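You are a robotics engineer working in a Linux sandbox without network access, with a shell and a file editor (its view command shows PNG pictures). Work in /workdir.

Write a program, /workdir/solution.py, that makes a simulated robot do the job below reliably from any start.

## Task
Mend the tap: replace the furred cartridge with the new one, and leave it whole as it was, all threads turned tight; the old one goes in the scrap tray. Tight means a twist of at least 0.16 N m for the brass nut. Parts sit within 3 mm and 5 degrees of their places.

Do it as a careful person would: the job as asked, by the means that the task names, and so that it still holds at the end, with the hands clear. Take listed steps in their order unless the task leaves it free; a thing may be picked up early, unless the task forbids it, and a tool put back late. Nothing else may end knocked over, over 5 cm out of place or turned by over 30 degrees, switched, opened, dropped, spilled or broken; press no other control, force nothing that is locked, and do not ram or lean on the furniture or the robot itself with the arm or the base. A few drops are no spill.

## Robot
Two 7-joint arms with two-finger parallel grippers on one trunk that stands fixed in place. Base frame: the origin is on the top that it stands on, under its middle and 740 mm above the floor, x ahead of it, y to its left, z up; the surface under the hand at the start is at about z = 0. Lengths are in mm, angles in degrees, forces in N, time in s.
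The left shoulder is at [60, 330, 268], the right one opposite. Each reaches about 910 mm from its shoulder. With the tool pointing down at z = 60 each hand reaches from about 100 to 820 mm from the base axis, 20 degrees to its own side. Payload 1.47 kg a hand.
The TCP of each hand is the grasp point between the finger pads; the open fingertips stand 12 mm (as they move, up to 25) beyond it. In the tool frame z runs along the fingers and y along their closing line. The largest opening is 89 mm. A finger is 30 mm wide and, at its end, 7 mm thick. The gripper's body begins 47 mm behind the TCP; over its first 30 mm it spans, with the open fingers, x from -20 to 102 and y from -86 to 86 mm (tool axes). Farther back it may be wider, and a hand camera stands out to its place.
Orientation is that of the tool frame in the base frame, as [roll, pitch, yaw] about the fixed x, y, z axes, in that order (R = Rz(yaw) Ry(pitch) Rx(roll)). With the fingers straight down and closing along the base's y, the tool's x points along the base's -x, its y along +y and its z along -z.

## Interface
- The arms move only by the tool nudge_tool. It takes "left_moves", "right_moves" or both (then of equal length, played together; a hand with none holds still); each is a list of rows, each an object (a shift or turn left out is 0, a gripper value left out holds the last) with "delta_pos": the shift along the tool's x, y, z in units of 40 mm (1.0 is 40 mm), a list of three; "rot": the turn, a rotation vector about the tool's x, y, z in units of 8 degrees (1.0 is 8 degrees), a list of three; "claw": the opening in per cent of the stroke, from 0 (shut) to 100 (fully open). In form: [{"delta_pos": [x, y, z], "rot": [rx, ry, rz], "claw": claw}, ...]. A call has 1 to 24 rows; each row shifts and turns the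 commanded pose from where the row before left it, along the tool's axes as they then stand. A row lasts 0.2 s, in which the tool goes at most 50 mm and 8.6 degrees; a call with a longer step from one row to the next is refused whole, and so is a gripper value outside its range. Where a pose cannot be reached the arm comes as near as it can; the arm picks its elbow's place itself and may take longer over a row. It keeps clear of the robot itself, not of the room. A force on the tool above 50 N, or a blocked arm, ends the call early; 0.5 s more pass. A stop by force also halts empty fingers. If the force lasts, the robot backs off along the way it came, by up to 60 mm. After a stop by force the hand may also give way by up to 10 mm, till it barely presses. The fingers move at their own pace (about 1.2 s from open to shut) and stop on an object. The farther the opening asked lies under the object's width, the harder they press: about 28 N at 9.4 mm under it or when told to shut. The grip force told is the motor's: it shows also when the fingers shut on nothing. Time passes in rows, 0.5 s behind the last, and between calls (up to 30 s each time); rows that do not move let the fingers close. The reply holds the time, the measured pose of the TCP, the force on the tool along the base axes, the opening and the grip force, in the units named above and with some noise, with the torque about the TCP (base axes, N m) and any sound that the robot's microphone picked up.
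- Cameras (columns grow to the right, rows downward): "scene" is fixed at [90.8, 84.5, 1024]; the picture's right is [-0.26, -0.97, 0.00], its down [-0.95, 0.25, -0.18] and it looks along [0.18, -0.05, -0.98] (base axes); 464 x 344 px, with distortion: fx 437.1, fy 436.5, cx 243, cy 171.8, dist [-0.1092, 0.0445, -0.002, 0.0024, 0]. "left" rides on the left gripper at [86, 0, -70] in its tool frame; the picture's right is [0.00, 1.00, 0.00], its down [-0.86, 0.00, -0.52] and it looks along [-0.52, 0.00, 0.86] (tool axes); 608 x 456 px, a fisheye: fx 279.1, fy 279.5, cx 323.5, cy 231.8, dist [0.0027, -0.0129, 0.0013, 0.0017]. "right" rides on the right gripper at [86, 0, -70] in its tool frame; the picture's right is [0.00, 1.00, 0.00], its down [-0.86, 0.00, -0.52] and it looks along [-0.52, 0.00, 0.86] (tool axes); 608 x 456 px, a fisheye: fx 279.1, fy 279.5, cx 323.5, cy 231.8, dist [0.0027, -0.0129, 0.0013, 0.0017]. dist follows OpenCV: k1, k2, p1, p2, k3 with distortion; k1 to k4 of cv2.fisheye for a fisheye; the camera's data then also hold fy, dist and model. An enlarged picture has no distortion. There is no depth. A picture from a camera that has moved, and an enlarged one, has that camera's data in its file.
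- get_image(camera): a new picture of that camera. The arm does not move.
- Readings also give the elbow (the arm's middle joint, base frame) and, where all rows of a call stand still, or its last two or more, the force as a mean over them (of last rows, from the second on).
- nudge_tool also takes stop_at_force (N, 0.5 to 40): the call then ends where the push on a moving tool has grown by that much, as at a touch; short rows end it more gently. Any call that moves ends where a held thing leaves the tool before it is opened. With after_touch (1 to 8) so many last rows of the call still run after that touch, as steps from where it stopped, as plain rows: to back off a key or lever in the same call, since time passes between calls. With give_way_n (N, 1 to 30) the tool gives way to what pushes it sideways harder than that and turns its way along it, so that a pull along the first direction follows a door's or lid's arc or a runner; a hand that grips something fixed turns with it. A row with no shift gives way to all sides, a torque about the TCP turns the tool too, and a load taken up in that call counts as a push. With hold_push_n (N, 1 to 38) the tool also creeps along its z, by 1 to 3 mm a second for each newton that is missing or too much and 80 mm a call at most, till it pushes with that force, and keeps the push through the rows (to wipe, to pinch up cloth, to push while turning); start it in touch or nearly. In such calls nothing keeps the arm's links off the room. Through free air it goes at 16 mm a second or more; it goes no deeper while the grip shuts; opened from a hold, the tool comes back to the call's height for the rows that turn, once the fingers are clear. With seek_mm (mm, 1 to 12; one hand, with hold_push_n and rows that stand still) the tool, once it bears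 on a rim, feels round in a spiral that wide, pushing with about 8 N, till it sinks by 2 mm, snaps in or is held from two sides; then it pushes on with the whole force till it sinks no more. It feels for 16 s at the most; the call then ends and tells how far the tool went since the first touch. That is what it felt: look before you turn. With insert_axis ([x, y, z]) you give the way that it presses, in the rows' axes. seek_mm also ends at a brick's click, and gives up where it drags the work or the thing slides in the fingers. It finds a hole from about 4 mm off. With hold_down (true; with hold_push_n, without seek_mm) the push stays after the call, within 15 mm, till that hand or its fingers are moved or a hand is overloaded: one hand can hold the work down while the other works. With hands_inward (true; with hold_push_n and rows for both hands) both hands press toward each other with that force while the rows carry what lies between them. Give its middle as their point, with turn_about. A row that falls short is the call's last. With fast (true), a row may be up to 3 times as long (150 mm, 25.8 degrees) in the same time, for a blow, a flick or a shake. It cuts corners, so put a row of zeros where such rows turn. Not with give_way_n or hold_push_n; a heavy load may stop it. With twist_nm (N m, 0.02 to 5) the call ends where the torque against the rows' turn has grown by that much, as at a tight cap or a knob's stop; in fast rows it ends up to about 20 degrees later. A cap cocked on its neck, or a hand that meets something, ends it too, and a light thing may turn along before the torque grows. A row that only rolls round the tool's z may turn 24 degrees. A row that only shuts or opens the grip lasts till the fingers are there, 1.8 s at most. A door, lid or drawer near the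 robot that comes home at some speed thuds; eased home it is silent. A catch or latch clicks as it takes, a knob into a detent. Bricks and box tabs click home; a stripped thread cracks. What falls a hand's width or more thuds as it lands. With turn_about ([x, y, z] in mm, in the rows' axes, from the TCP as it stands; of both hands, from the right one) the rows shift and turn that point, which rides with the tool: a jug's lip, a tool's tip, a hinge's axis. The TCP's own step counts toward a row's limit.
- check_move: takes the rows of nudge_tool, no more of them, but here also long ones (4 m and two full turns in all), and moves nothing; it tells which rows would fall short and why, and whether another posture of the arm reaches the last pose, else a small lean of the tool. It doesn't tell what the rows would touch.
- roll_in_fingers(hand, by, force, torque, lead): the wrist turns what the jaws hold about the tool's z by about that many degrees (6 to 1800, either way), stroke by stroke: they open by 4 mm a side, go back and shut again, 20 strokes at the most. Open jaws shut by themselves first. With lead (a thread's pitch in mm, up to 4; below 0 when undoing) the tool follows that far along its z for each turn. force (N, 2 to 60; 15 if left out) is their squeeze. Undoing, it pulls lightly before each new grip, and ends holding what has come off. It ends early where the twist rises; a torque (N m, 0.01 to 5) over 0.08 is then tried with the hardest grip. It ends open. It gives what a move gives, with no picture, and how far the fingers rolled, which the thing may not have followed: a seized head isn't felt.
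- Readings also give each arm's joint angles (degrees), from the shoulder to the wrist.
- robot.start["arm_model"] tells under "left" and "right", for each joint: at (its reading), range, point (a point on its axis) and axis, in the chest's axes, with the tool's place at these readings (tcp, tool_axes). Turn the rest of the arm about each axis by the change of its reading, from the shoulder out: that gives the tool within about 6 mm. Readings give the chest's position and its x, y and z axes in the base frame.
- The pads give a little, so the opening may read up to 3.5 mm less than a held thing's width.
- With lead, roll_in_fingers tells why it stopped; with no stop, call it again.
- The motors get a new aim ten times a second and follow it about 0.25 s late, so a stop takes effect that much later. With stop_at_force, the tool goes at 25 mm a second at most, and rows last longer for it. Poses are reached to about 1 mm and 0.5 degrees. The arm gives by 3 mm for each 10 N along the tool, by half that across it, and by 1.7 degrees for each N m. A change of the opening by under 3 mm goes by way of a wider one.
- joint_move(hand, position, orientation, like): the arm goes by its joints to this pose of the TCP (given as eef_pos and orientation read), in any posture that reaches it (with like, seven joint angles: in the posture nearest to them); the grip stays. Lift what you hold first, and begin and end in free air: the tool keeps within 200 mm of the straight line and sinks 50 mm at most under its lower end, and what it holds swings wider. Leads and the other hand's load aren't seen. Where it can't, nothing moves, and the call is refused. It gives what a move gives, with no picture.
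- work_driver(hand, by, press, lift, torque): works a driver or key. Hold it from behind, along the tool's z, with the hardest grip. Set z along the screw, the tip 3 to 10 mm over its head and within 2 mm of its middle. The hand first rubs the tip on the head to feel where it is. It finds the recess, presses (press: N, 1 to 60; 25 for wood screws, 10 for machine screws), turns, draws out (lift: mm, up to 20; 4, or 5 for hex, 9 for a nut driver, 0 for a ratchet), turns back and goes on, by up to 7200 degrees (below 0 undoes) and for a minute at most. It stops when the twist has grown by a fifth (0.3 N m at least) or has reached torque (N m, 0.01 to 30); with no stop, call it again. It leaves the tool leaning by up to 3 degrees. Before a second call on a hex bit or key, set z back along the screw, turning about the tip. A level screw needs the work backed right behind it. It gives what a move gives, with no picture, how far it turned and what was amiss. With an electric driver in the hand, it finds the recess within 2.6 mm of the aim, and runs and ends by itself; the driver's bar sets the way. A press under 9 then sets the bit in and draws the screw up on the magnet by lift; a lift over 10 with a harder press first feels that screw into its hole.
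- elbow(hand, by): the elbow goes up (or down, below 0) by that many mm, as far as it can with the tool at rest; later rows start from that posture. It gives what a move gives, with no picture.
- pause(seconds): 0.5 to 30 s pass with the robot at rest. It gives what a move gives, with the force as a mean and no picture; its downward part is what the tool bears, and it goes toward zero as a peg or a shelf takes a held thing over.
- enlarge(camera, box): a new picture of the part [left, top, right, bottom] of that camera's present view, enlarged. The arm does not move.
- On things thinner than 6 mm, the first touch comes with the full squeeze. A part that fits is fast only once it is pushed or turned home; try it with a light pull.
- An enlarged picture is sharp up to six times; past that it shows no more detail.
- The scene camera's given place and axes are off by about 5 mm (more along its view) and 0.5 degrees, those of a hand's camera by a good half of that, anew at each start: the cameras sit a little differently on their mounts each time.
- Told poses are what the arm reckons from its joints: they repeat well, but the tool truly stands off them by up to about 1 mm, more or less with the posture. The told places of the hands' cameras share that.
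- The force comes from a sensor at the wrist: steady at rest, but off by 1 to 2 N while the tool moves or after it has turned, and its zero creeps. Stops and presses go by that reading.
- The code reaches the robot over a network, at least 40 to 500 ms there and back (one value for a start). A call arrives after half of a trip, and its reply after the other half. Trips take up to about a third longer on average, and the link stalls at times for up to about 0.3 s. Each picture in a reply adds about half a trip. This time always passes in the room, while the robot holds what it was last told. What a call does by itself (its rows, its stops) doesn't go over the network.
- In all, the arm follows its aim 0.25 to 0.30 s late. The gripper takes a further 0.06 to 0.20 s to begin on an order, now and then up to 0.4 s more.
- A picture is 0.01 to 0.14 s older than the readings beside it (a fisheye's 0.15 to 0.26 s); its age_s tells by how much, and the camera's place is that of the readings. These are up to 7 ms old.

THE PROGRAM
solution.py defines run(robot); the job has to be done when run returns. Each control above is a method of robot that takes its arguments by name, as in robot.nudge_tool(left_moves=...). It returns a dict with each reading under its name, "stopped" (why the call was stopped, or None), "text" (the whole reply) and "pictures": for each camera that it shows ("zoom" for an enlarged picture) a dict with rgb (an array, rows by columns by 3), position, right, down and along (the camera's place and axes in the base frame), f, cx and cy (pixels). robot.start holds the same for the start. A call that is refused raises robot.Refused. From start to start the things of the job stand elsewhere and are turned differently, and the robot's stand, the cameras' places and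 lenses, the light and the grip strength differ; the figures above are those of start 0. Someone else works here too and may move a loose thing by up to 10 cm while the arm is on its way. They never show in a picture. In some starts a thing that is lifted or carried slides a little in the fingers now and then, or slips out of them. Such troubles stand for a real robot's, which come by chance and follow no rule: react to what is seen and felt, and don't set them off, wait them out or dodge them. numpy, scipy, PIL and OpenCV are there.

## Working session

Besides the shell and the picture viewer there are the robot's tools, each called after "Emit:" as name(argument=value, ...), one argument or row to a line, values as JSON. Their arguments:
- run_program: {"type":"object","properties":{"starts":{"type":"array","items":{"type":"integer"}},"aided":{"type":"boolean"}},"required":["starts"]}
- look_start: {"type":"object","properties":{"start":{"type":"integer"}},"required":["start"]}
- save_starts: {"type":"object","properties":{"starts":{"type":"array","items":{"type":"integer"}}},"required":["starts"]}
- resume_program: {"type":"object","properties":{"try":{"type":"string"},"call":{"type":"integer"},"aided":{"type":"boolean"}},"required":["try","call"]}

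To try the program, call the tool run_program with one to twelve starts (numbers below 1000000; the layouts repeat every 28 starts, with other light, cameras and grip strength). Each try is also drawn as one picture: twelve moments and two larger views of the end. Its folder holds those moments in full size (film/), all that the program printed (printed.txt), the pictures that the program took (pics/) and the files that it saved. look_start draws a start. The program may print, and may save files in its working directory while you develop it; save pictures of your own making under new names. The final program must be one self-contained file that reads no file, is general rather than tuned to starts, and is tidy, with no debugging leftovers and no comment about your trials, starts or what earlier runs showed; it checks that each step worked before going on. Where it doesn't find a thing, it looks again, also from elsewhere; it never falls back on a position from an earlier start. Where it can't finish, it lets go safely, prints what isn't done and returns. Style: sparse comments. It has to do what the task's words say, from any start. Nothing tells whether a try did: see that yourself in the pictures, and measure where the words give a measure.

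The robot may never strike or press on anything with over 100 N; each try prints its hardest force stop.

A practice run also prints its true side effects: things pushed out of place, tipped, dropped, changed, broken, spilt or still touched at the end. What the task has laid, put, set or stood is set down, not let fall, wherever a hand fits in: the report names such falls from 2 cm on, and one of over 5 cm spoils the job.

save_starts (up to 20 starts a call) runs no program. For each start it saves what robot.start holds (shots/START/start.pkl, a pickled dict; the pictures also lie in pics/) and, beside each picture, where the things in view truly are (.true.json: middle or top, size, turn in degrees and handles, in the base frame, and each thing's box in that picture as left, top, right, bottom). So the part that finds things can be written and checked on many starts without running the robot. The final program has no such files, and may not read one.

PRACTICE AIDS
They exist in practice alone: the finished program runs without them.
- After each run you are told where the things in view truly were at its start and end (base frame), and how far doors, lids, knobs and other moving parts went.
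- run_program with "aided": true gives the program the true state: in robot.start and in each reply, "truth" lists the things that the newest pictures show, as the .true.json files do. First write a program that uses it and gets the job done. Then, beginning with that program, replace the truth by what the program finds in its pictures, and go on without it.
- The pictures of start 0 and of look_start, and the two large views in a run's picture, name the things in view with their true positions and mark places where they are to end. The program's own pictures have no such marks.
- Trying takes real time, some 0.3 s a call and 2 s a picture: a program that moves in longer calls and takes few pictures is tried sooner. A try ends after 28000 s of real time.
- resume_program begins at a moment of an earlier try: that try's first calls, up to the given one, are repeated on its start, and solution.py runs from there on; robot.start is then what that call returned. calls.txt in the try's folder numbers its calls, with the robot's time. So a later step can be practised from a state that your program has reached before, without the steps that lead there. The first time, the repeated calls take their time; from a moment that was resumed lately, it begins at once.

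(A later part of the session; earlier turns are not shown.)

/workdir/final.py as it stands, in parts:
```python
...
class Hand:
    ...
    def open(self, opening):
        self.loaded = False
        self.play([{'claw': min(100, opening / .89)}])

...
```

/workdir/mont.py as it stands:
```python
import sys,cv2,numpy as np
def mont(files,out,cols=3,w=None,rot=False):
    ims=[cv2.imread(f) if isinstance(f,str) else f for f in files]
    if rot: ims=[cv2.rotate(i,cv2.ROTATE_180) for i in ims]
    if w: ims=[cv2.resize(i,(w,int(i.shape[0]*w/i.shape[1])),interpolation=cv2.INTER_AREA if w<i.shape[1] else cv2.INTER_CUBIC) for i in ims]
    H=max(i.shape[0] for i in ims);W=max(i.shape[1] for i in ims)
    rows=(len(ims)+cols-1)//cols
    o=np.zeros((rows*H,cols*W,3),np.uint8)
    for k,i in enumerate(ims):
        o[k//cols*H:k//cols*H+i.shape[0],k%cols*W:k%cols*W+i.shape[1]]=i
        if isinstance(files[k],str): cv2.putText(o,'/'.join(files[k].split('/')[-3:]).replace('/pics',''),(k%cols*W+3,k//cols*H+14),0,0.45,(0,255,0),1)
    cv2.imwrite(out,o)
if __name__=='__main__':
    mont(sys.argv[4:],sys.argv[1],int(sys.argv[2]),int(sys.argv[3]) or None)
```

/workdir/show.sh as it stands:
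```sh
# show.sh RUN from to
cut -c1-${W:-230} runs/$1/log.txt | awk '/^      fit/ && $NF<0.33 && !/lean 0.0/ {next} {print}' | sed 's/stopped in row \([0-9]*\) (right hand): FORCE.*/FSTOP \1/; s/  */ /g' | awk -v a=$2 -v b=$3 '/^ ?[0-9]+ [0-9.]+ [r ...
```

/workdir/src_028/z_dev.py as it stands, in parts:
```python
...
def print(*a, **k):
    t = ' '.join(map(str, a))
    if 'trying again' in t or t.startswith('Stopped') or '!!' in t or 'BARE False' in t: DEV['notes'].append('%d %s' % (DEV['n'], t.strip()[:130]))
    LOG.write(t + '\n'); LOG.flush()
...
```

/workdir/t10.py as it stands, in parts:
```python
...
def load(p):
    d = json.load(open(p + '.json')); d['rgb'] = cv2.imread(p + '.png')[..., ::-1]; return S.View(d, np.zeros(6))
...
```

```bash
cd /workdir && W=220 sh show.sh 028_start94 275 380
```

```text
275 525.0 r [380. 139.5 251.3] e [ 0.1 0.2 -0.7] yaw 86.1 lean 0.4 F [ 0.1 -0.2 0. ] M [0.04 0.01 0. ] w 50.4 J7 -47 
 fit n=276 pos [379.94 139.66 118.03] lean 0.3 yaw 85.9 match 0.64
 fit n=276 pos [379.94 139.68 118.11] lean 0.4 yaw 85.9 match 0.64
 SEEN new cartridge [379.98 139.91 160.03] yaw 85.9 lean 0.3 true [380.0, 141.0, 159.0] yaw 116.0 tilt 0 @525
278 529.9 r [ 250.6 -191.7 139.5] e [-1.02 -0.29 1.5 ] yaw 85.0 lean 0.1 F [ 0.3 0.2 -0.2] M [-0.03 0.05 0. ] w 63.6 J7 -13 
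 fit n=279 pos [ 251.66 -192.16 0.13] lean 0.0 yaw 85.1 match 0.90
 fit n=279 pos [ 251.68 -192.06 32.16] lean 180.0 yaw 85.1 match 0.48
 SEEN nut [ 251.67 -192.11 16.63] yaw 85.1 lean 0.0 true [252.0, -191.0, 17.0] yaw 25.0 tilt 0 @530
## take nut cpu 46
280 531.3 r [ 251. -193. 139.6] e [-0.66 -0.84 0.85] yaw 85.0 lean 0.1 F [ 0.2 0.1 -0.3] M [-0.01 0.03 0. ] w 63.6 J7 -14 
281 536.8 r [ 251.7 -193. 36.1] e [ 0.04 -0.84 -0.34] yaw 85.0 lean 0.2 F [0.2 0.2 0.1] M [-0.03 0.02 0. ] w 63.6 J7 -27 
282 538.8 r [ 251.8 -192.9 36.2] e [ 0.13 -0.53 -0.16] yaw 85.0 lean 0.1 F [ 0.1 0. -0.1] M [ 0.03 -0.02 -0.01] w 47.1 J7 -27 
## mount nut cpu 46
283 541.1 r [307.2 -53.9 223.6] e [ -70.41 -168.29 -32.47] yaw 85.5 lean 0.4 F [ 0.2 -0.1 -1.5] M [0.02 0.03 0. ] w 47.1 J7 -27 
284 542.7 r [327.3 -8.3 255.6] e [ -50.31 -122.69 -0.47] yaw 85.5 lean 0.3 F [ 0. -0.1 -0.2] M [0.01 0. 0. ] w 51.7 J7 -28 heard: thud
!! drop mount nut [327.3 -8.3 255.6]
285 543.7 r [327.2 -8.4 255.6] e [ -50.41 -122.79 -0.47] yaw 85.5 lean 0.3 F [-0.2 0.2 -0.2] M [-0.03 -0.03 0. ] w 51.7 J7 -28 
286 545.4 r [327.2 -8.4 255.5] e [ -50.41 -122.79 -0.57] yaw 85.5 lean 0.3 F [ 0.1 -0.2 -0.4] M [0.03 0.01 0. ] w 0.0 J7 -28 
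fit the nut: it slipped out of the fingers; trying again
## let_go cpu 46
287 547.2 r [327.2 -8.4 255.5] e [0. 0. 0.] yaw 85.5 lean 0.3 F [-0.2 -0.2 -0.3] M [ 0.03 -0.03 0. ] w 63.3 J7 -28 
288 548.1 r [327.2 -8.4 255.5] e [0. 0. 0.] yaw 85.5 lean 0.3 F [ 0. -0.1 -0.3] M [0.01 0. 0. ] w 63.3 J7 -28 
## search nut cpu 46
289 551.9 r [381.9 -7.9 400.3] e [-0.34 -0.22 0.3 ] yaw 164.8 lean 20.1 F [ 0.5 -0.2 -0.6] M [ 0.07 0.13 -0.02] w 88.7 J7 -132 
 fit n=291 pos [370.36 -31.57 23.4 ] lean 91.0 yaw -89.5 match 0.55
 fit n=293 pos [242.03 -47. 40.6 ] lean 179.3 yaw -94.1 match 0.72
295 560.0 r [283.9 -35.1 217.7] e [42.21 12.12 79.7 ] yaw -17.5 lean 16.3 F [0.2 0.1 0. ] M [-0.03 0.02 0.02] w 62.9 J7 76 
296 563.7 r [241.1 -47.5 138.4] e [-0.59 -0.28 0.4 ] yaw -94.0 lean 0.4 F [ 0.4 0.2 -0.3] M [-0.02 0.05 0. ] w 62.9 J7 159 
 fit n=297 pos [242.13 -46.33 41.54] lean 179.7 yaw -94.2 match 0.62
 fit n=297 pos [242.07 -45.88 8.6 ] lean 0.3 yaw -94.2 match 0.45
 SEEN nut [242.13 -46.24 25.04] yaw -94.2 lean 179.7 true [242.0, -46.0, 25.0] yaw 151.0 tilt 180 @564
## take nut cpu 48
298 565.0 r [241.7 -46.1 138.6] e [-0.42 0.04 0.47] yaw -94.0 lean 0.4 F [0. 0. 0.] M [-0.01 0. 0. ] w 62.9 J7 159 
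299 569.7 r [241.5 -46.4 45.3] e [-0.62 -0.26 0.45] yaw -94.1 lean 0.4 F [ 0. -0.5 -0.3] M [0.07 0. 0. ] w 62.9 J7 153 
300 571.7 r [241.5 -46. 45.5] e [-0.47 0.21 0.54] yaw -94.0 lean 0.1 F [-0.1 -0.3 0.1] M [ 0.01 -0.01 0.01] w 47.7 J7 154 
## tip_up nut cpu 48
## park nut cpu 48
 check: right hand would fall short: row 4, 5, 6, 7, 8, 9 (row 4: joint 7 at its end (1 is at the shoulder); short by 29.0 mm and 0.0 degrees; anoth
305 579.6 r [ 503.5 -300.3 149.5] e [-0.08 0.42 0.54] yaw 0.0 lean 0.2 F [ 0. -0.3 -0.9] M [ 0.03 -0.02 0.01] w 47.7 J7 30 
 BARE True (array([ 504., -384., 0.]), 34.91906810393447)
307 582.3 r [ 504.2 -384.8 149.5] e [ 0.39 -0.16 0.54] yaw 0.0 lean 0.2 F [ 0.4 0. -1.2] M [-0.02 0.04 0.01] w 47.7 J7 21 
 fit n=308 pos [ 503.57 -384.99 145.26] lean 179.2 yaw 179.8 match 0.67
 HELD nut True [ 0.12 -0.07 3.99] [ -0.26 179.59 0.03] true [504.0, -384.0, 129.0] yaw -115.0 tilt 180 @582
309 587.5 r [ 504. -383.9 48.4] e [ 0.15 0.17 -0.59] yaw 0.5 lean 0.2 F [ 0. -0.1 -1.2] M [0.02 0. 0. ] w 47.7 J7 28 
310 590.1 r [ 504.7 -384.9 36.9] e [ 0.85 -0.83 13.91] yaw 0.4 lean 0.3 F [ 0.5 -0.2 -0.2] M [ 0.04 -0.01 0.01] w 47.7 J7 29 FSTOP 10
311 591.4 r [ 504.7 -384.9 36.8] e [ 0. 0. -0.1] yaw 0.5 lean 0.3 F [ 0.3 -0.2 0.2] M [0.03 0.05 0. ] w 64.0 J7 29 
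312 594.3 r [ 513.9 -383.4 142. ] e [-1.1 0.6 0. ] yaw -0.3 lean 19.7 F [ 0.3 -0.1 0. ] M [ 0.02 0.05 -0.01] w 64.0 J7 19 
 fit n=313 pos [ 503.85 -385.08 33.19] lean 179.2 yaw -179.7 match 0.66
 fit n=313 pos [ 503.34 -385.21 0.41] lean 0.8 yaw -179.8 match 0.51
 SEEN nut [ 503.78 -385.11 16.69] yaw -179.7 lean 179.2 true [505.0, -384.0, 17.0] yaw -114.0 tilt 180 @594
314 595.7 r [ 514.4 -384.8 142.1] e [-0.38 0.31 0.1 ] yaw 0.1 lean 20.1 F [ 0.2 -0.2 0.1] M [ 0.05 0.03 -0.01] w 64.0 J7 19 
315 601.2 r [ 515.1 -385.3 28.9] e [ 0.32 -0.19 -1.6 ] yaw 0.0 lean 20.0 F [-0.3 0. -0.3] M [ 0. -0.02 -0.01] w 64.0 J7 23 
316 603.1 r [ 515.2 -385.3 29. ] e [ 0.31 -0.12 -0.97] yaw 0.0 lean 20.0 F [-0.1 -0.2 0.2] M [-0.01 0. 0. ] w 47.7 J7 23 
317 607.3 r [ 489.4 -387.3 74.2] e [-0.38 -2.19 -0.55] yaw 2.6 lean 68.4 F [ 0.5 0.4 -1.3] M [-0.02 0.04 -0.08] w 47.7 J7 47 the right forearm leant on something, up to 37 N | stops so far: 1 | stopped in row 16 (ri
 fit n=318 pos [ 485.37 -387.8 63.84] lean 91.6 yaw -142.4 match 0.66
 HELD nut True [-11.23 -0.07 0.32] [ -0.33 -160. 0.03] true [502.0, -387.0, 63.0] yaw -91.0 tilt 92 @607
319 608.6 r [ 490.1 -391.2 76. ] e [-0.72 -5.97 29.59] yaw 6.0 lean 68.8 F [-0.3 0. -1. ] M [0. 0.03 0. ] w 47.7 J7 45 the right forearm leant on something, up to 65 N | hardest press of base, trunk or arm so far
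fit the nut: something lies under it; trying again
## let_go cpu 52
## park nut cpu 52
 check: right hand would fall short: row 1, 2 (row 1: joint 2, 5 at its end (1 is at the shoulder); short by 280.0 mm and 3.0 degrees; another postu
 check: right hand would fall short: row 1, 2 (row 1: joint 2, 5 at its end (1 is at the shoulder); short by 315.0 mm and 3.0 degrees; another postu
323 614.7 r [224.4 -40.5 146.4] e [ 1.12 0.74 -0.02] yaw 119.0 lean 70.3 F [ 0.2 -0.6 -1.2] M [0.04 0.03 0. ] w 47.7 J7 39 the right forearm leant on something, up to 17 N | hardest press of base, trunk or arm so far:
 BARE False (array([144., -72., 0.]), 34.91906810393447)
 check: right hand would fall short: row 1, 2 (row 1: the arm would meet the robot's body; short by 116.0 mm and 88.0 degrees; no clear posture reac
 check: right hand would fall short: row 1, 2 (row 1: joint 4 at its end (1 is at the shoulder); short by 66.0 mm and 29.0 degrees; no clear posture
 check: right hand would fall short: row 1, 2 (row 1: joint 5, 6 at its end (1 is at the shoulder); short by 75.0 mm and 86.0 degrees; another postu
329 619.2 r [101.8 78.3 253.6] e [-0.08 -0.6 -0.82] yaw 119.0 lean 69.9 F [-0.1 -0.2 -1.6] M [ 0.06 0.05 -0.01] w 47.7 J7 44 hardest press of base, trunk or arm so far: 62 N | stops so far: 2
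 BARE False (array([168., 132., 0.]), 34.91906810393447)
 check: right hand would fall short: row 1, 2 (row 1: the arm would meet the robot's body; short by 253.0 mm and 91.0 degrees; another posture of th
 check: right hand would fall short: row 1, 2 (row 1: the arm would meet the robot's body; short by 248.0 mm and 91.0 degrees; another posture of th
 check: right hand would fall short: row 2 (row 2: the arm would meet the robot's body; short by 208.0 mm and 0.0 degrees; no clear posture reaches 
 check: right hand would fall short: row 2 (row 2: the arm would meet the robot's body; short by 220.0 mm and 0.0 degrees; another posture of the ar
 check: right hand would fall short: row 1, 2 (row 1: joint 5, 6 at its end (1 is at the shoulder); short by 166.0 mm and 79.0 degrees; another post
 check: right hand would fall short: row 1, 2 (row 1: joint 5, 6 at its end (1 is at the shoulder); short by 166.0 mm and 75.0 degrees; another post
 check: right hand would fall short: row 1, 2 (row 1: the arm would meet the robot's body; short by 190.0 mm and 72.0 degrees; another posture of th
 check: right hand would fall short: row 1, 2 (row 1: joint 5, 6 at its end (1 is at the shoulder); short by 164.0 mm and 77.0 degrees; another post
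 check: right hand would fall short: row 1, 2 (row 1: joint 4 at its end (1 is at the shoulder); short by 238.0 mm and 92.0 degrees; another posture
341 626.1 r [ 510.9 -137.5 147.1] e [-0. 0.38 0.68] yaw 29.6 lean 70.0 F [-0.1 0. -1.2] M [-0.02 0.01 0. ] w 47.7 J7 60 hardest press of base, trunk or arm so far: 62 N | stops so far: 2
 BARE False (array([ 564., -204., 0.]), 34.91906810393447)
 check: right hand would fall short: row 1, 2 (row 1: the arm would meet the robot's body; short by 186.0 mm and 22.0 degrees; no clear posture reac
 check: right hand would fall short: row 1, 2 (row 1: the arm would meet the robot's body; short by 56.0 mm and 0.0 degrees; another posture of the 
 check: right hand would fall short: row 1, 2 (row 1: the arm would meet the robot's body; short by 175.0 mm and 22.0 degrees; another posture of th
 check: right hand would fall short: row 1, 2 (row 1: the arm would meet the robot's body; short by 73.0 mm and 0.0 degrees; no clear posture reache
 check: right hand would fall short: row 1, 2 (row 1: the arm would meet the robot's body; short by 195.0 mm and 22.0 degrees; no clear posture reac
 check: right hand would fall short: row 1, 2 (row 1: the arm would meet the robot's body; short by 212.0 mm and 23.0 degrees; another posture of th
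350 634.0 r [ 372. -154.9 254.9] e [0.19 0.18 0.48] yaw -90.7 lean 70.1 F [ 0. -0.4 -1.3] M [ 0.05 0.01 -0.03] w 47.7 J7 168 hardest press of base, trunk or arm so far: 62 N | stops so far: 2
 BARE False (array([ 288., -168., 0.]), 34.91906810393447)
 check: right hand would fall short: row 1, 2 (row 1: the arm is stretched; short by 208.0 mm and 0.0 degrees; no clear posture reaches the last pos
 check: right hand would fall short: row 1, 2 (row 1: the arm would meet the other arm; short by 152.0 mm and 10.0 degrees; no clear posture reaches
 check: right hand would fall short: row 1, 2 (row 1: the arm is stretched; short by 195.0 mm and 0.0 degrees; no clear posture reaches the last pos
 check: right hand would fall short: row 1, 2 (row 1: the arm is stretched; short by 169.0 mm and 0.0 degrees; no clear posture reaches the last pos
 check: right hand would fall short: row 1, 2 (row 1: the arm is stretched; short by 183.0 mm and 0.0 degrees; no clear posture reaches the last pos
 check: right hand would fall short: row 1, 2 (row 1: the arm is stretched; short by 210.0 mm and 0.0 degrees; no clear posture reaches the last pos
 check: right hand would fall short: row 1, 2 (row 1: the arm is stretched; short by 156.0 mm and 0.0 degrees; no clear posture reaches the last pos
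 check: right hand would fall short: row 1, 2 (row 1: the arm would meet the other arm; short by 137.0 mm and 10.0 degrees; no clear posture reaches
 check: right hand would fall short: row 1, 2 (row 1: the arm is stretched; short by 138.0 mm and 10.0 degrees; no clear posture reaches the last po
 check: right hand would fall short: row 1, 2 (row 1: the arm would meet the other arm; short by 126.0 mm and 9.0 degrees; no clear posture reaches 
 check: right hand would fall short: row 1, 2 (row 1: the arm is stretched; short by 153.0 mm and 10.0 degrees; no clear posture reaches the last po
 check: right hand would fall short: row 1, 2 (row 1: the arm is stretched; short by 123.0 mm and 9.0 degrees; no clear posture reaches the last pos
 check: right hand would fall short: row 1, 2 (row 1: the arm is stretched; short by 197.0 mm and 0.0 degrees; no clear posture reaches the last pos
Stopped: there is no room for the nut. Not done: fit the nut, fit the shroud, fit the lever, fit the cap, point the lever along the spout
## let_go cpu 54
## park nut cpu 54
 check: right hand would fall short: row 1, 2 (row 1: the arm is stretched; short by 208.0 mm and 0.0 degrees; no clear posture reaches the last pos
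 check: right hand would fall short: row 1, 2 (row 1: the arm would meet the other arm; short by 152.0 mm and 10.0 degrees; no clear posture reaches
 check: right hand would fall short: row 1, 2 (row 1: the arm is stretched; short by 195.0 mm and 0.0 degrees; no clear posture reaches the last pos
 check: right hand would fall short: row 1, 2 (row 1: the arm is stretched; short by 169.0 mm and 0.0 degrees; no clear posture reaches the last pos
 check: right hand would fall short: row 1, 2 (row 1: the arm is stretched; short by 183.0 mm and 0.0 degrees; no clear posture reaches the last pos
 check: right hand would fall short: row 1, 2 (row 1: the arm is stretched; short by 210.0 mm and 0.0 degrees; no clear posture reaches the last pos
 check: right hand would fall short: row 1, 2 (row 1: the arm is stretched; short by 156.0 mm and 0.0 degrees; no clear posture reaches the last pos
 check: right hand would fall short: row 1, 2 (row 1: the arm would meet the other arm; short by 137.0 mm and 10.0 degrees; no clear posture reaches
 check: right hand would fall short: row 1, 2 (row 1: the arm is stretched; short by 138.0 mm and 10.0 degrees; no clear posture reaches the last po
 check: right hand would fall short: row 1, 2 (row 1: the arm would meet the other arm; short by 126.0 mm and 9.0 degrees; no clear posture reaches 
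 check: right hand would fall short: row 1, 2 (row 1: the arm is stretched; short by 153.0 mm and 10.0 degrees; no clear posture reaches the last po
 check: right hand would fall short: row 1, 2 (row 1: the arm is stretched; short by 123.0 mm and 9.0 degrees; no clear posture reaches the last pos
 check: right hand would fall short: row 1, 2 (row 1: the arm is stretched; short by 197.0 mm and 0.0 degrees; no clear posture reaches the last pos
378 640.3 r [ 372. -154.7 345.3] e [0.14 0.33 0.76] yaw -90.7 lean 70.2 F [ 0.1 -0.2 -1.2] M [ 0.06 0.01 -0.05] w 47.7 J7 156 hardest press of base, trunk or arm so far: 62 N | stops so far: 2
```

```bash
cd /workdir && ls runs/028_start94 runs/028_start94/film | head -80 | tr '\n' ' '; cat runs/028_start94/printed.txt | tail -12; grep -n "leant" runs/028_start94/log.txt | head -3 | cut -c1-400; sed -n '315,320p' runs/028_start94/calls.txt | cut -c1-300; grep -l leant runs/*/log.txt
```

```text
runs/028_start94: calls.txt film film.png fit_008.jpg fit_010.jpg fit_012.jpg fit_014.jpg fit_016.jpg fit_018.jpg fit_020.jpg fit_023.jpg fit_025.jpg fit_034.jpg fit_040.jpg fit_049.jpg fit_055.jpg fit_069.jpg fit_070.jpg fit_071.jpg fit_072.jpg fit_075.jpg fit_076.jpg fit_077.jpg fit_078.jpg fit_081.jpg fit_082.jpg fit_083.jpg fit_084.jpg fit_087.jpg fit_088.jpg fit_089.jpg fit_090.jpg fit_093.jpg fit_102.jpg fit_111.jpg fit_112.jpg fit_113.jpg fit_114.jpg fit_117.jpg fit_118.jpg fit_119.jpg fit_120.jpg fit_123.jpg fit_124.jpg fit_125.jpg fit_126.jpg fit_129.jpg fit_130.jpg fit_131.jpg fit_132.jpg fit_136.jpg fit_146.jpg fit_151.jpg fit_156.jpg fit_162.jpg fit_167.jpg fit_175.jpg fit_183.jpg fit_189.jpg fit_240.jpg fit_245.jpg fit_254.jpg fit_259.jpg fit_264.jpg fit_269.jpg fit_270.jpg fit_276.jpg fit_279.jpg fit_291.jpg fit_292.jpg fit_293.jpg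 fit_297.jpg fit_308.jpg fit_313.jpg fit_318.jpg log.txt pics printed.txt solution.py 64 take off the shroud: it slipped out of the fingers; trying again
104 !! drop park shroud [ 250.3 -194.5  125.2]
106 take off the shroud: it slipped out of the fingers; trying again
284 !! drop mount nut [327.3  -8.3 255.6]
286 fit the nut: it slipped out of the fingers; trying again
319 fit the nut: something lies under it; trying again
324 BARE False (array([144., -72.,   0.]), 34.91906810393447)
330 BARE False (array([168., 132.,   0.]), 34.91906810393447)
342 BARE False (array([ 564., -204.,    0.]), 34.91906810393447)
351 BARE False (array([ 288., -168.,    0.]), 34.91906810393447)
364 Stopped: there is no room for the nut. Not done: fit the nut, fit the shroud, fit the lever, fit the cap, point the lever along th
END 378 640.3
447:317  607.3 r [ 489.4 -387.3   74.2] e [-0.38 -2.19 -0.55] yaw 2.6 lean 68.4 F [ 0.5  0.4 -1.3] M [-0.02  0.04 -0.08] w 47.7 J7 47 the right forearm leant on something, up to 37 N | stops so far: 1 | stopped in row 16 (right hand): the arm was blocked (forearm on something outside); the commanded pose is now the measured one
450:319  608.6 r [ 490.1 -391.2   76. ] e [-0.72 -5.97 29.59] yaw 6.0 lean 68.8 F [-0.3  0.  -1. ] M [0.   0.03 0.  ] w 47.7 J7 45 the right forearm leant on something, up to 65 N | hardest press of base, trunk or arm so far: 62 N | stops so far: 2 | stopped in row 2 (right hand): the arm was blocked (forearm on something outside); the commanded pose is now the measured one
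456:323  614.7 r [224.4 -40.5 146.4] e [ 1.12  0.74 -0.02] yaw 119.0 lean 70.3 F [ 0.2 -0.6 -1.2] M [0.04 0.03 0.  ] w 47.7 J7 39 the right forearm leant on something, up to 17 N | hardest press of base, trunk or arm so far: 62 N | stops so far: 2
315 601.2 s nudge_tool
316 603.1 s nudge_tool
317 607.3 s nudge_tool
318 607.4 s enlarge
319 608.6 s nudge_tool
320 609.1 s check_move
runs/028_start87/log.txt
runs/028_start89/log.txt
runs/028_start91/log.txt
runs/028_start92/log.txt
runs/028_start94/log.txt
```

```bash
cd /workdir && W=200 sh show.sh 028_start87 150 215
```

```text
151 309.3 r [ 482.4 -114.7 178.6] e [-57.22 108.2 34.11] yaw 85.6 lean 0.1 F [-0.2 0.6 -1. ] M [-0.06 -0.02 0. ] w 46.4 J7 -65 
152 312.7 r [ 539.1 -222.7 144.2] e [-0.52 0.2 -0.29] yaw 149.6 lean 0.1 F [-0.9 0.2 -1.3] M [ 0. -0.13 0.01] w 46.4 J7 -148 
 BARE True (array([ 504., -300., 0.]), 34.91906810393447)
154 314.8 r [ 501.3 -288.7 144.4] e [ 3.83 6.77 -0.09] yaw 150.0 lean 0.1 F [-0.9 0. -1.2] M [ 0.03 -0.12 0.02] w 46.4 J7 -147 
155 316.5 r [ 497.1 -295.3 144.2] e [-0.37 0.17 -0.29] yaw 150.0 lean 0.2 F [-0.9 0.2 -0.2] M [-0.02 -0.15 0.01] w 50.9 J7 -146 heard: thud
!! drop park nut [ 497.1 -295.3 144.2]
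156 317.7 r [ 497.1 -295.3 144.2] e [-0.37 0.17 -0.29] yaw 150.0 lean 0.2 F [-1.2 0.2 0. ] M [-0.01 -0.18 0.01] w 50.9 J7 -146 
157 319.5 r [ 497.1 -295.3 144.2] e [-0.37 0.17 -0.29] yaw 150.0 lean 0.2 F [-0.9 0.2 0. ] M [-0.02 -0.14 0.01] w 0.0 J7 -146 
take off the nut: it slipped out of the fingers; trying again
## let_go cpu 21
158 321.2 r [ 497.1 -295.3 144.1] e [ 0. 0. -0.1] yaw 150.0 lean 0.2 F [-1.1 0. 0.2] M [ 0.02 -0.17 0.01] w 63.6 J7 -146 
159 323.6 r [ 497.6 -295.7 245.9] e [ 0.5 -0.4 0.52] yaw 150.0 lean 0.1 F [-0.8 0.3 0. ] M [-0.03 -0.13 0.02] w 63.6 J7 -136 
## search nut cpu 21
160 326.2 r [ 420.4 -291.4 399.3] e [ 0.4 0.22 -0.7 ] yaw 164.9 lean 19.9 F [-1.3 0.2 -0.2] M [-0.01 -0.19 0. ] w 88.8 J7 -154 
 fit n=162 pos [ 382.54 -229.89 -3.89] lean 2.6 yaw 109.0 match 0.33
 fit n=162 pos [ 382.65 -230.23 32.07] lean 179.3 yaw -71.0 match 0.72
164 334.1 r [ 381.8 -229.8 138.2] e [-0.72 0.04 0.2 ] yaw 14.9 lean 0.4 F [0.3 0. 0.3] M [-0.01 0.05 0. ] w 63.6 J7 13 
165 335.1 r [ 381.8 -229.9 138.3] e [-0.72 -0.06 0.3 ] yaw 14.9 lean 0.3 F [0. 0. 0.1] M [0. 0. 0.] w 63.6 J7 13 
 fit n=166 pos [ 383.22 -229.91 33.52] lean 179.9 yaw -71.0 match 0.71
 fit n=166 pos [ 382.87 -229.91 0.42] lean 0.3 yaw -71.1 match 0.45
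 SEEN nut [ 383.2 -229.91 17.02] yaw -71.0 lean 179.9 true [382.0, -230.0, 17.0] yaw 84.0 tilt 180 @335
## take nut cpu 23
167 337.0 r [ 382.8 -230. 138.4] e [-0.38 -0.08 0.3 ] yaw 14.9 lean 0.3 F [ 0.1 -0.1 -0.3] M [0.01 0.02 0. ] w 63.6 J7 13 
168 342.1 r [ 382.9 -229.9 37.3] e [-0.28 0.02 0.47] yaw 14.9 lean 0.4 F [-0.1 0. 0.1] M [-0.01 -0.02 0. ] w 63.6 J7 3 
169 344.2 r [ 383. -229.8 37.6] e [-0.11 0.11 0.65] yaw 14.9 lean 0.1 F [ 0.2 -0.5 0.5] M [0.04 0.02 0. ] w 47.5 J7 4 
## tip_up nut cpu 23
## park nut cpu 23
172 351.4 r [ 545.8 -227.4 149.5] e [-0.23 -0.22 0.42] yaw -30.1 lean 0.1 F [-0.3 -0.2 -1.3] M [ 0.02 -0.04 0. ] w 47.5 J7 35 
 BARE True (array([ 504., -300., 0.]), 34.91906810393447)
174 354.5 r [ 503.7 -299.6 149.8] e [-0.24 0.18 0.72] yaw -30.1 lean 0.1 F [-0.1 -0.2 -1.1] M [ 0.04 -0.02 0. ] w 47.5 J7 33 
 fit n=175 pos [ 503.58 -299.48 145.1 ] lean 180.0 yaw 150.0 match 0.67
 HELD nut True [-0.1 -0.31 4.31] [ 0.2 179.61 -0.2 ] true [503.0, -299.0, 128.0] yaw 39.0 tilt 180 @354
176 359.8 r [ 503.9 -300.3 49.5] e [0. 0.01 0.19] yaw -30.1 lean 0.5 F [ 0.1 0. -1.7] M [0. 0. 0.01] w 47.5 J7 21 
177 362.5 r [ 504.7 -300.2 37.6] e [ 0.8 0.11 14.29] yaw -30.0 lean 0.5 F [0.2 0.2 0.2] M [-0.02 0.07 -0.01] w 47.5 J7 19 FSTOP 10
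178 363.9 r [ 504.8 -300.3 37.6] e [ 0.1 -0.1 0. ] yaw -30.1 lean 0.5 F [ 0.3 -0.2 0.2] M [ 0.03 0.06 -0.01] w 62.8 J7 19 
179 366.9 r [ 513.5 -305.4 141.8] e [-0.03 0.1 -0.2 ] yaw -30.2 lean 20.2 F [-0.2 -0.8 0.1] M [ 0.12 -0.03 -0.05] w 62.8 J7 14 
 fit n=180 pos [ 502.45 -299.27 28.91] lean 178.8 yaw 150.2 match 0.45
 fit n=180 pos [ 502.85 -299.53 -2.87] lean 0.8 yaw 150.1 match 0.46
 SEEN nut [ 502.67 -299.3 13.63] yaw 150.1 lean 0.8 true [504.0, -300.0, 17.0] yaw 39.0 tilt 180 @362
take off the nut: it has not stayed as it was put; trying again
## let_go cpu 26
181 368.8 r [ 513.5 -305.4 141.9] e [0. 0. 0.1] yaw -30.2 lean 20.2 F [-0.2 -0.6 0. ] M [ 0.08 -0.03 -0.04] w 70.8 J7 14 
182 371.2 r [ 513.1 -305.2 249.4] e [-0.4 0.2 0.48] yaw -30.2 lean 20.2 F [ 0. -0.3 0. ] M [ 0.05 0. -0.03] w 70.8 J7 19 
184 377.0 r [ 504.6 -300.6 140.8] e [-0.25 -0.66 2.8 ] yaw 145.5 lean 0.8 F [-1. 0.1 -0.3] M [ 0. -0.15 0.02] w 62.8 J7 -143 
185 378.8 r [ 504.8 -300.3 137.6] e [-0.05 -0.36 -0.4 ] yaw 150.4 lean 0.1 F [-0.6 0.1 0.1] M [ 0.01 -0.09 0.01] w 62.8 J7 -148 
 fit n=186 pos [ 505.78 -301.43 28.1 ] lean 178.9 yaw 150.1 match 0.42
 fit n=186 pos [ 504.53 -300.21 0.66] lean 0.3 yaw 150.1 match 0.43
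 SEEN nut None None true [504.0, -300.0, 17.0] yaw 39.0 tilt 180 @362
## search nut cpu 27
187 382.3 r [ 420.3 -301.3 400. ] e [ 0.3 -1.4 0. ] yaw 164.9 lean 20.0 F [-1.4 0.2 -0.3] M [ 0.01 -0.2 0. ] w 88.8 J7 -160 
 fit n=189 pos [ 503.72 -301.14 33.44] lean 179.7 yaw -71.0 match 0.66
 fit n=192 pos [270.57 299.8 27.38] lean 85.2 yaw 13.8 match 0.60
193 390.6 r [330. 59.1 401.4] e [ 0. -0.9 1.4] yaw 164.9 lean 20.0 F [-1.3 -0.1 -0.1] M [ 0.04 -0.18 0. ] w 88.8 J7 -119 
 fit n=195 pos [297.94 35.91 34.01] lean 90.8 yaw -86.4 match 0.59
198 396.9 r [286.2 303.1 247.9] e [-0.37 -0.47 1.67] yaw 103.3 lean 0.0 F [-0.4 -0.1 -0.3] M [ 0.03 -0.05 0. ] w 48.8 J7 -41 
199 402.4 r [285.7 303.7 140.1] e [-0.87 0.13 2.1 ] yaw 103.4 lean 0.0 F [ 0.2 -0.1 0.2] M [0.01 0.04 0. ] w 48.8 J7 -44 
 SEEN nut None None true [504.0, -300.0, 17.0] yaw 39.0 tilt 180 @362
## search nut cpu 32
201 406.9 r [273.3 175.9 401.9] e [-0.4 -0.89 1.9 ] yaw 165.1 lean 20.1 F [-1. 0.1 -0.3] M [ 0.01 -0.14 0. ] w 88.8 J7 -109 
207 414.1 r [329.9 59.7 400.8] e [-0.1 -0.3 0.8] yaw 165.1 lean 20.2 F [-1. -0.1 -0.5] M [ 0.04 -0.13 -0.01] w 88.8 J7 -121 
 fit n=209 pos [318.38 243. 70.54] lean 179.0 yaw -71.0 match 0.33
 fit n=210 pos [295.54 35.67 35.83] lean 90.8 yaw -86.5 match 0.58
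212 422.4 r [294.9 52.5 139.3] e [0.48 0.37 1.3 ] yaw 4.2 lean 0.1 F [0.5 0. 0.2] M [-0.01 0.08 -0.01] w 48.8 J7 52 
213 423.8 r [294.9 52.4 139.2] e [0.48 0.27 1.2 ] yaw 3.8 lean 0.1 F [0.4 0. 0.1] M [-0.01 0.07 -0.01] w 48.8 J7 53 
 SEEN nut None None true [504.0, -300.0, 17.0] yaw 39.0 tilt 180 @362
## search nut cpu 37
215 430.1 r [350.1 35.6 399.4] e [-0.44 -0.07 -0.6 ] yaw 163.5 lean 19.8 F [-0.9 0. -0.3] M [ 0.02 -0.12 0. ] w 88.8 J7 -126 
```

```bash
cd /workdir && for k in 87 89 91 92; do echo == $k; grep -n "leant" runs/028_start$k/log.txt | head -4 | cut -c1-330; done; cd runs/028_start87; python3 ../../mont.py ../../v/a.png 3 500 fit_166.jpg fit_180.jpg fit_186.jpg fit_189.jpg fit_192.jpg fit_195.jpg; ls ../028_start94/film
```

```text
== 87
473:299  531.8 r [ 397.9 -379.7  467.9] e [ -1.97   0.08 -21.93] yaw 165.1 lean 19.9 F [-0.7  0.1 -0.2] M [ 0.01 -0.1   0.  ] w 88.8 J7 -151 the right wrist leant on something, up to 42 N | hardest press of base, trunk or arm so far: 36 N | stops so far: 1 | stopped in row 4 (right hand): the arm was blocked (hand on something o
== 89
133: 96  160.3 r [ 399.5 -379.1  489.6] e [-1.29  0.81 -0.16] yaw 165.2 lean 20.4 F [0.6 0.3 0.4] M [-0.04  0.06  0.03] w 88.8 J7 -174 the right wrist leant on something, up to 34 N | hardest press of base, trunk or arm so far: 33 N
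== 91
128: 93  163.1 r [ 397.8 -379.2  466.6] e [ -2.33   0.73 -23.22] yaw 165.2 lean 20.0 F [ 0.1 -0.1  0.2] M [ 0.01  0.02 -0.01] w 88.8 J7 -173 the right wrist leant on something, up to 44 N | hardest press of base, trunk or arm so far: 39 N | stops so far: 1 | stopped in row 4 (right hand): the arm was blocked (hand on something o
== 92
235:174  320.2 r [ 400.2 -379.3  489.7] e [-0.5   0.26 -0.04] yaw 164.9 lean 20.1 F [-0.6  2.  -1.7] M [-0.26  0.    0.09] w 88.4 J7 -173 the right wrist leant on something, up to 25 N
00_0s.png
01_24s.png
02_60s.png
03_88s.png
04_116s.png
05_143s.png
06_202s.png
07_261s.png
08_333s.png
09_410s.png
10_570s.png
11_640s.png
```

View /workdir/v/a.png

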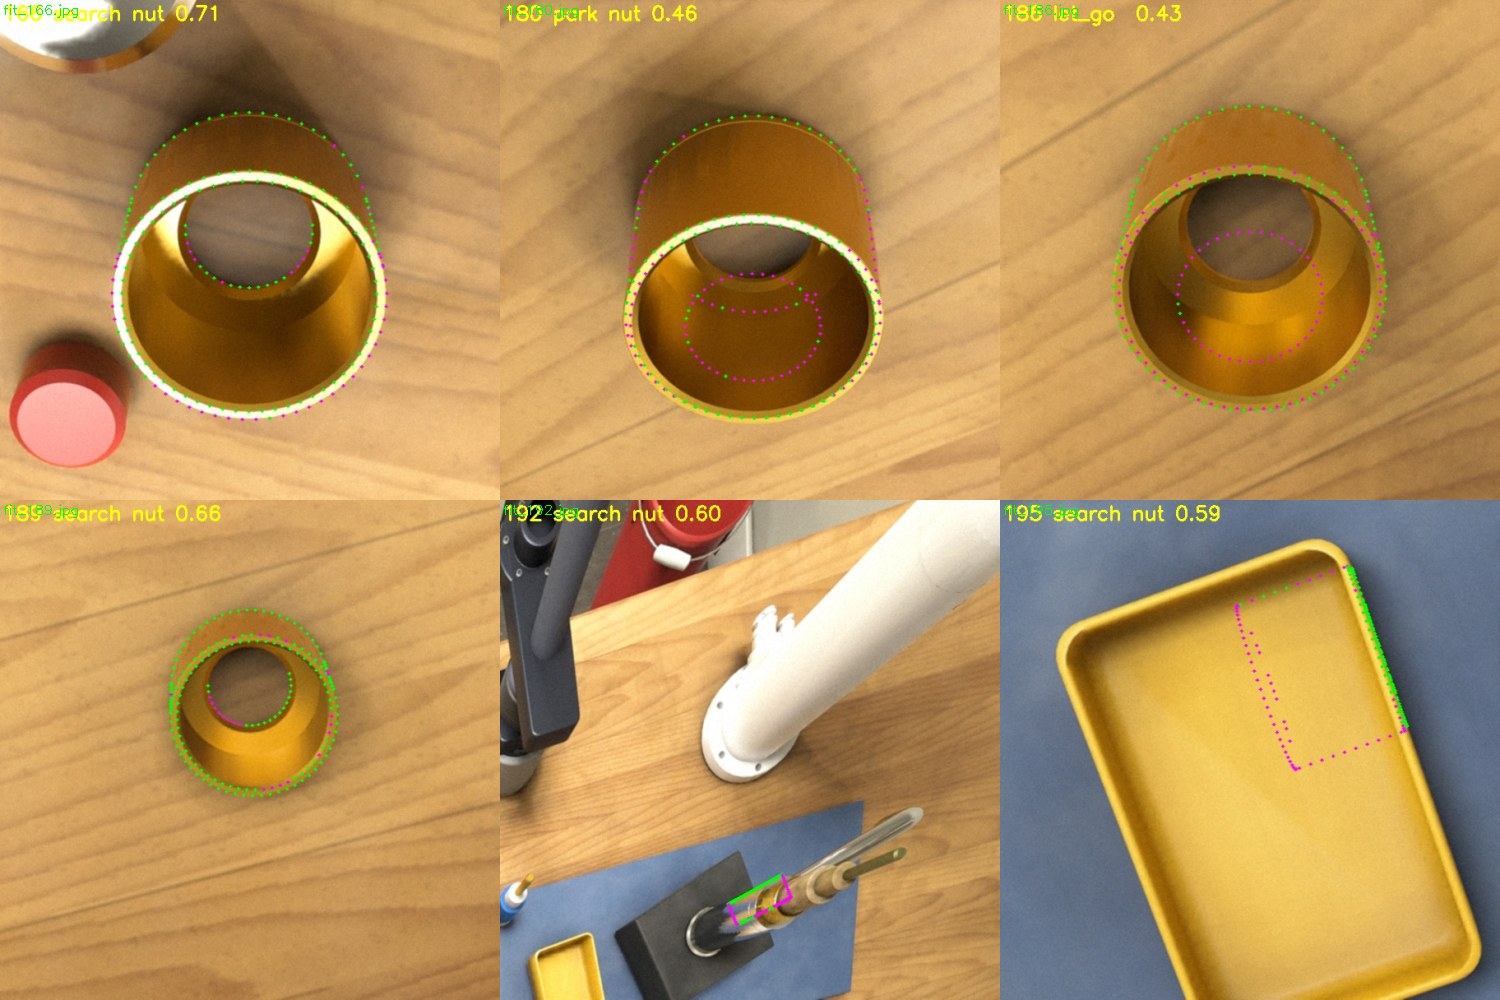

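View /workdir/runs/028_start94/film.png

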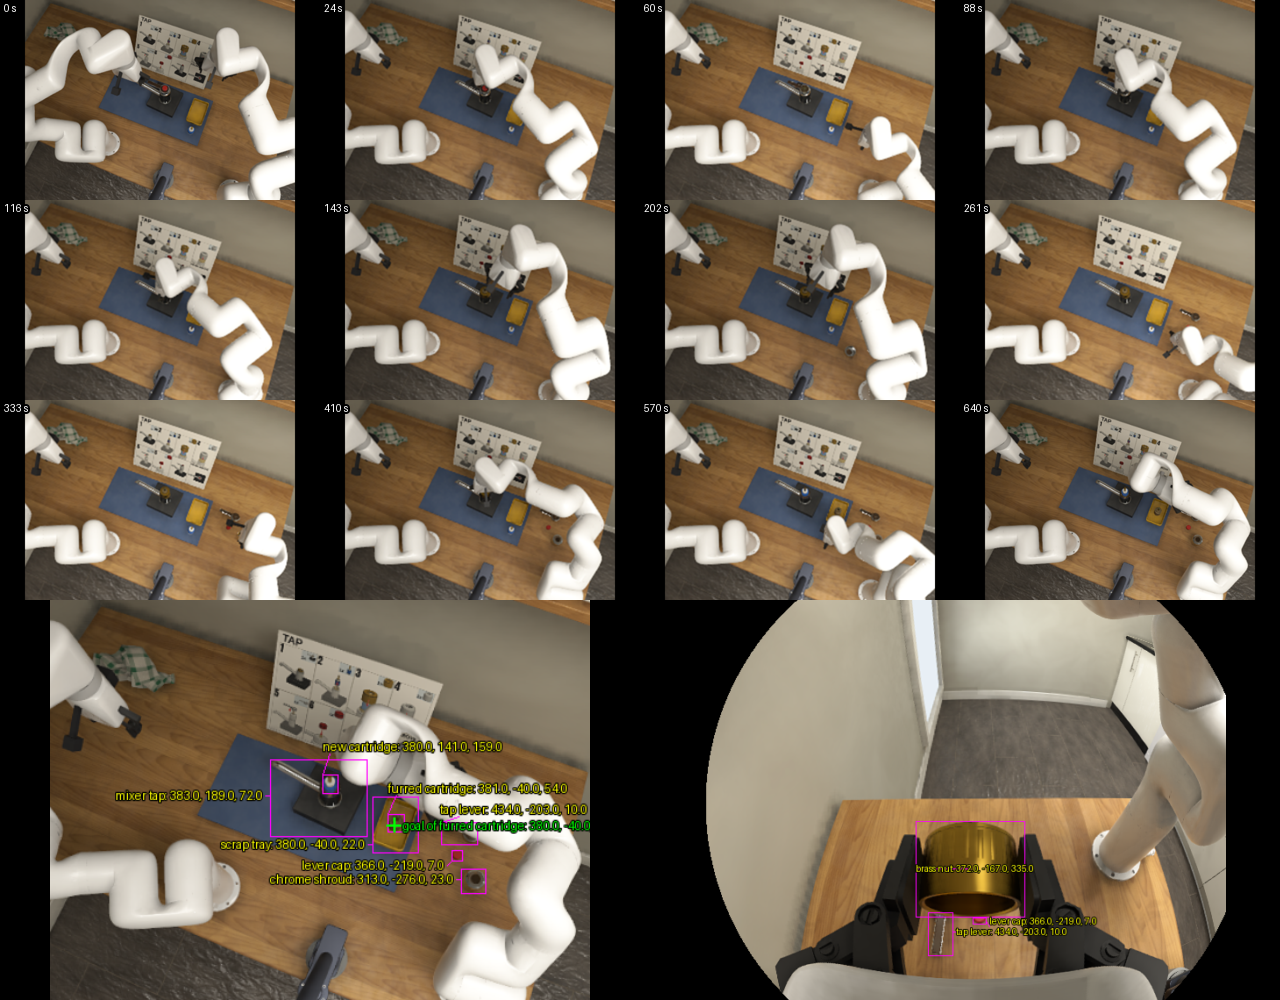

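```bash
cd /workdir && cat t10.py | head -60; echo ------; cat t12.py | head -50; ls runs/028_start88/pics | tr '\n' ' '; python3 - <<'E'
import pickle,glob,json
p=glob.glob('shots/*/start.pkl')[0]
s=pickle.load(open(p,'rb')); print(json.dumps(s['arm_model']['right'])[:1800])
E
nproc
```

```text
import sys, json, glob, numpy as np, cv2, importlib
import final as S
from mont import mont
def load(p):
    d = json.load(open(p + '.json')); d['rgb'] = cv2.imread(p + '.png')[..., ::-1]; return S.View(d, np.zeros(6))
def rights(run): return [f[:-4] for f in sorted(glob.glob(f'runs/{run}/pics/*_right.png'))][1:]
def paint(b, v):
    lv = b.bare(v); px = v.project(b.cells + S.UP * 4)
    rgb = np.stack([v.sample(v.rgb[..., k].astype(float), px) for k in (2, 1, 0)], -1)
    o = rgb.copy(); o[np.isnan(lv)] = o[np.isnan(lv)] * .4 + np.array([150, 0, 150]); o[b.tinted(v, 'yellow', 4)] = (0, 255, 0)
    return cv2.resize(o[::-1, ::-1].astype(np.uint8), None, fx=1.5, fy=1.5, interpolation=cv2.INTER_NEAREST)
if __name__ == '__main__':
    run = sys.argv[1]; R = rights(run); b = S.Bench([load(p) for p in R[:2]]); print('board', b.board, 'wood', b.wood)
    ims = []
    for p in R[:2] + [f'runs/{run}/pics/{n}_right' for n in sys.argv[2:]]:
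        v = load(p); ims.append(paint(b, v))
    mont(ims, 'v/a.png', 3)
    for n, pt in (('073', (432, -240)), ('150', (264, -468)), ('006', (400, -400))):
        if run != '027_start57': break
        v = load(f'runs/{run}/pics/{n}_right'); m = b.distance(np.array([*pt, 0])) < 60
        w, y, l = b.tones(v, b.cells + S.UP * 4); px = v.project(b.cells[m])
        rgb = np.stack([v.sample(v.rgb[..., k].astype(float), px) for k in range(3)], -1)
        print(n, np.nanpercentile(w[m], [2, 50, 98]).round(2), np.nanpercentile(y[m], [2, 50, 98]).round(2), np.percentile(rgb, [2, 50, 98], axis=0).round())
------
from t10 import *
import os, re
class FakeHand:
    def reaches(s, p): return True
def job(d):
    run = d[5:]; R = rights(run); vs = [load(p) for p in R[:2]]
    log = open(d + '/log.txt').read()
    m = re.search(r'CAL \[.*?\] \[ *(\S+) +(\S+) +\S+ *\] (\S+)', log)
    j = S.Job.__new__(S.Job); j.on_tap = [S.OLD, S.NUT, S.SHROUD, S.LEVER, S.CAP]; j.where = {}; j.strays = []; j.bumps = []; j.part = j.held = None
    j.bench = S.Bench(vs); j.tray = j.bench.tray(vs[1]) or j.bench.tray(vs[0]); j.place_tap(S.upright([float(m[1]), float(m[2]), 0], float(m[3])))
    m = re.search(r'SEEN new cartridge \[ *(\S+) +(\S+) +(\S+) *\] yaw (\S+) lean (\S+)', log)
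    if m: j.where[S.NEW] = S.upright([float(m[1]), float(m[2]), 0], float(m[4])) @ S.NEW.rest(round(float(m[5]) / 90))
    j.bench.mark_unknown(j.blocks()); j.hand = FakeHand()
    return j
def turns_of(part, q):
    out = []; up, back = S.upright(40 * S.UP), S.upright(-60 * S.UP)
    for quarters in range(q, 0, -1):
        before, after = part.rest(quarters), part.rest(quarters - 1)
        first, second = (rest(part.core)[2] + 11 for rest in (before, after))
        pick = S.Pose(np.array([max(second, 25) - after(part.middle)[2], 0, max(first, 30.5)]), S.down(0) @ S.turn(-20 * S.Y))
        stand = after @ before.inverse() @ pick
        out += [pick, up @ stand, stand, stand @ back]
    return out
def cloud(part, then):
    c = [p(S.hull(part.opening)) for p in (part.grip, *then)] + [[part.extent * r * S.toward(a) for a in range(0, 360, 30) for r in (.4, .9)]]
    return np.vstack(c)
if __name__ == '__main__':
    seen = set(); ims = []
    for d in sorted(glob.glob('runs/02[0-9]_*') + glob.glob('runs/03[0-9]_*'))[::-1]:
        st = d.split('start')[1]
        if st in seen or not os.path.exists(d + '/log.txt'): continue
        seen.add(st); j = job(d)
        for part in (S.CAP, S.LEVER, S.SHROUD, S.NUT):
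            j.where[part] = j.free_places(cloud(part, []), part)[0] @ part.rest(0)
        print(d, [(p.name[:3], q, len(j.free_places(cloud(p, turns_of(p, q)), p))) for p, q in ((S.NEW, 1), (S.NUT, 2), (S.SHROUD, 2), (S.CAP, 2))], [j.where[p](p.middle)[:2].round().tolist() for p in (S.CAP, S.LEVER, S.SHROUD, S.NUT)])
        b = j.bench; im = np.full((*b.SIZE, 3), 220, np.uint8); im[b.level == 8] = (200, 150, 100); im[b.unknown_room == 0] = (80, 80, 80)
        im[np.any([k.distance(b.cells) < 0 for k in j.blocks()], 0)] = (0, 0, 200)
        im = np.ascontiguousarray(im)
        for pl in j.free_places(cloud(S.NEW, turns_of(S.NEW, 1)), S.NEW):
            a, e = b.index(pl.pos), b.index(pl(-60 * S.X)); cv2.line(im, (int(a[1]), int(a[0])), (int(e[1]), int(e[0])), (0, 160, 0)); cv2.circle(im, (int(a[1]), int(a[0])), 2, (0, 100, 0), -1)
        ims.append(im[::-1, ::-1])
    mont(ims, 'v/a.png', 4)
000_left.json 000_left.png 000_right.json 000_right.png 000_scene.json 000_scene.png 004_right.json 004_right.png 006_right.json 006_right.png 009_right.json 009_right.png 010_zoom.json 010_zoom.png 012_zoom.json 012_zoom.png 015_zoom.json 015_zoom.png 018_zoom.json 018_zoom.png 021_zoom.json 021_zoom.png 024_zoom.json 024_zoom.png 026_zoom.json 026_zoom.png 029_right.json 029_right.png 030_zoom.json 030_zoom.png 032_right.json 032_right.png 033_zoom.json 033_zoom.png 038_zoom.json 038_zoom.png 047_right.json 047_right.png 049_zoom.json 049_zoom.png 057_zoom.json 057_zoom.png 064_zoom.json 064_zoom.png 073_zoom.json 073_zoom.png 082_right.json 082_right.png 084_zoom.json 084_zoom.png 092_zoom.json 092_zoom.png 107_right.json 107_right.png 108_zoom.json 108_zoom.png 110_zoom.json 110_zoom.png 111_zoom.json 111_zoom.png 112_zoom.json 112_zoom.png 114_right.json 114_right.png 115_zoom.json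 115_zoom.png 116_zoom.json 116_zoom.png 117_zoom.json 117_zoom.png 119_zoom.json 119_zoom.png 121_right.json 121_right.png 122_zoom.json 122_zoom.png 123_zoom.json 123_zoom.png 124_zoom.json 124_zoom.png 125_zoom.json 125_zoom.png 128_right.json 128_right.png 129_zoom.json 129_zoom.png 130_zoom.json 130_zoom.png 131_zoom.json 131_zoom.png 132_zoom.json 132_zoom.png 134_right.json 134_right.png 135_zoom.json 135_zoom.png 136_zoom.json 136_zoom.png 137_zoom.json 137_zoom.png 138_zoom.json 138_zoom.png 141_right.json 141_right.png 142_zoom.json 142_zoom.png 143_zoom.json 143_zoom.png 144_zoom.json 144_zoom.png 145_zoom.json 145_zoom.png 148_right.json 148_right.png 149_zoom.json 149_zoom.png 150_zoom.json 150_zoom.png 151_zoom.json 151_zoom.png 152_zoom.json 152_zoom.png {"at": [82.01, -67.6, -36.9, 126.14, -36.7, 111.83, -129.42], "range": [[-175.0, 175.0], [-116.0, 118.0], [-175.0, 175.0], [-3.0, 181.0], [-175.0, 175.0], [-95.0, 178.0], [-175.0, 175.0]], "point": [[60.0, -330.0, 0.0], [60.0, -330.0, 0.0], [22.3, -598.3, 111.7], [55.8, -586.8, 150.5], [279.0, -388.8, 335.7], [279.0, -388.8, 335.7], [327.3, -330.0, 238.7]], "axis": [[0.0, 0.0, 1.0], [-0.9903, 0.139, 0.0], [-0.1285, -0.9156, 0.3811], [-0.7602, 0.3377, 0.5551], [0.5901, 0.7163, 0.3723], [-0.7719, 0.6357, 0.0005], [0.0, 0.0007, -1.0]], "slides": [false, false, false, false, false, false, false], "tcp": [327.3, -329.9, 88.9], "tool_axes": [[-1.0, 0.0008, 0.0], [0.0008, 1.0, 0.0007], [0.0, 0.0007, -1.0]]}
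2
```

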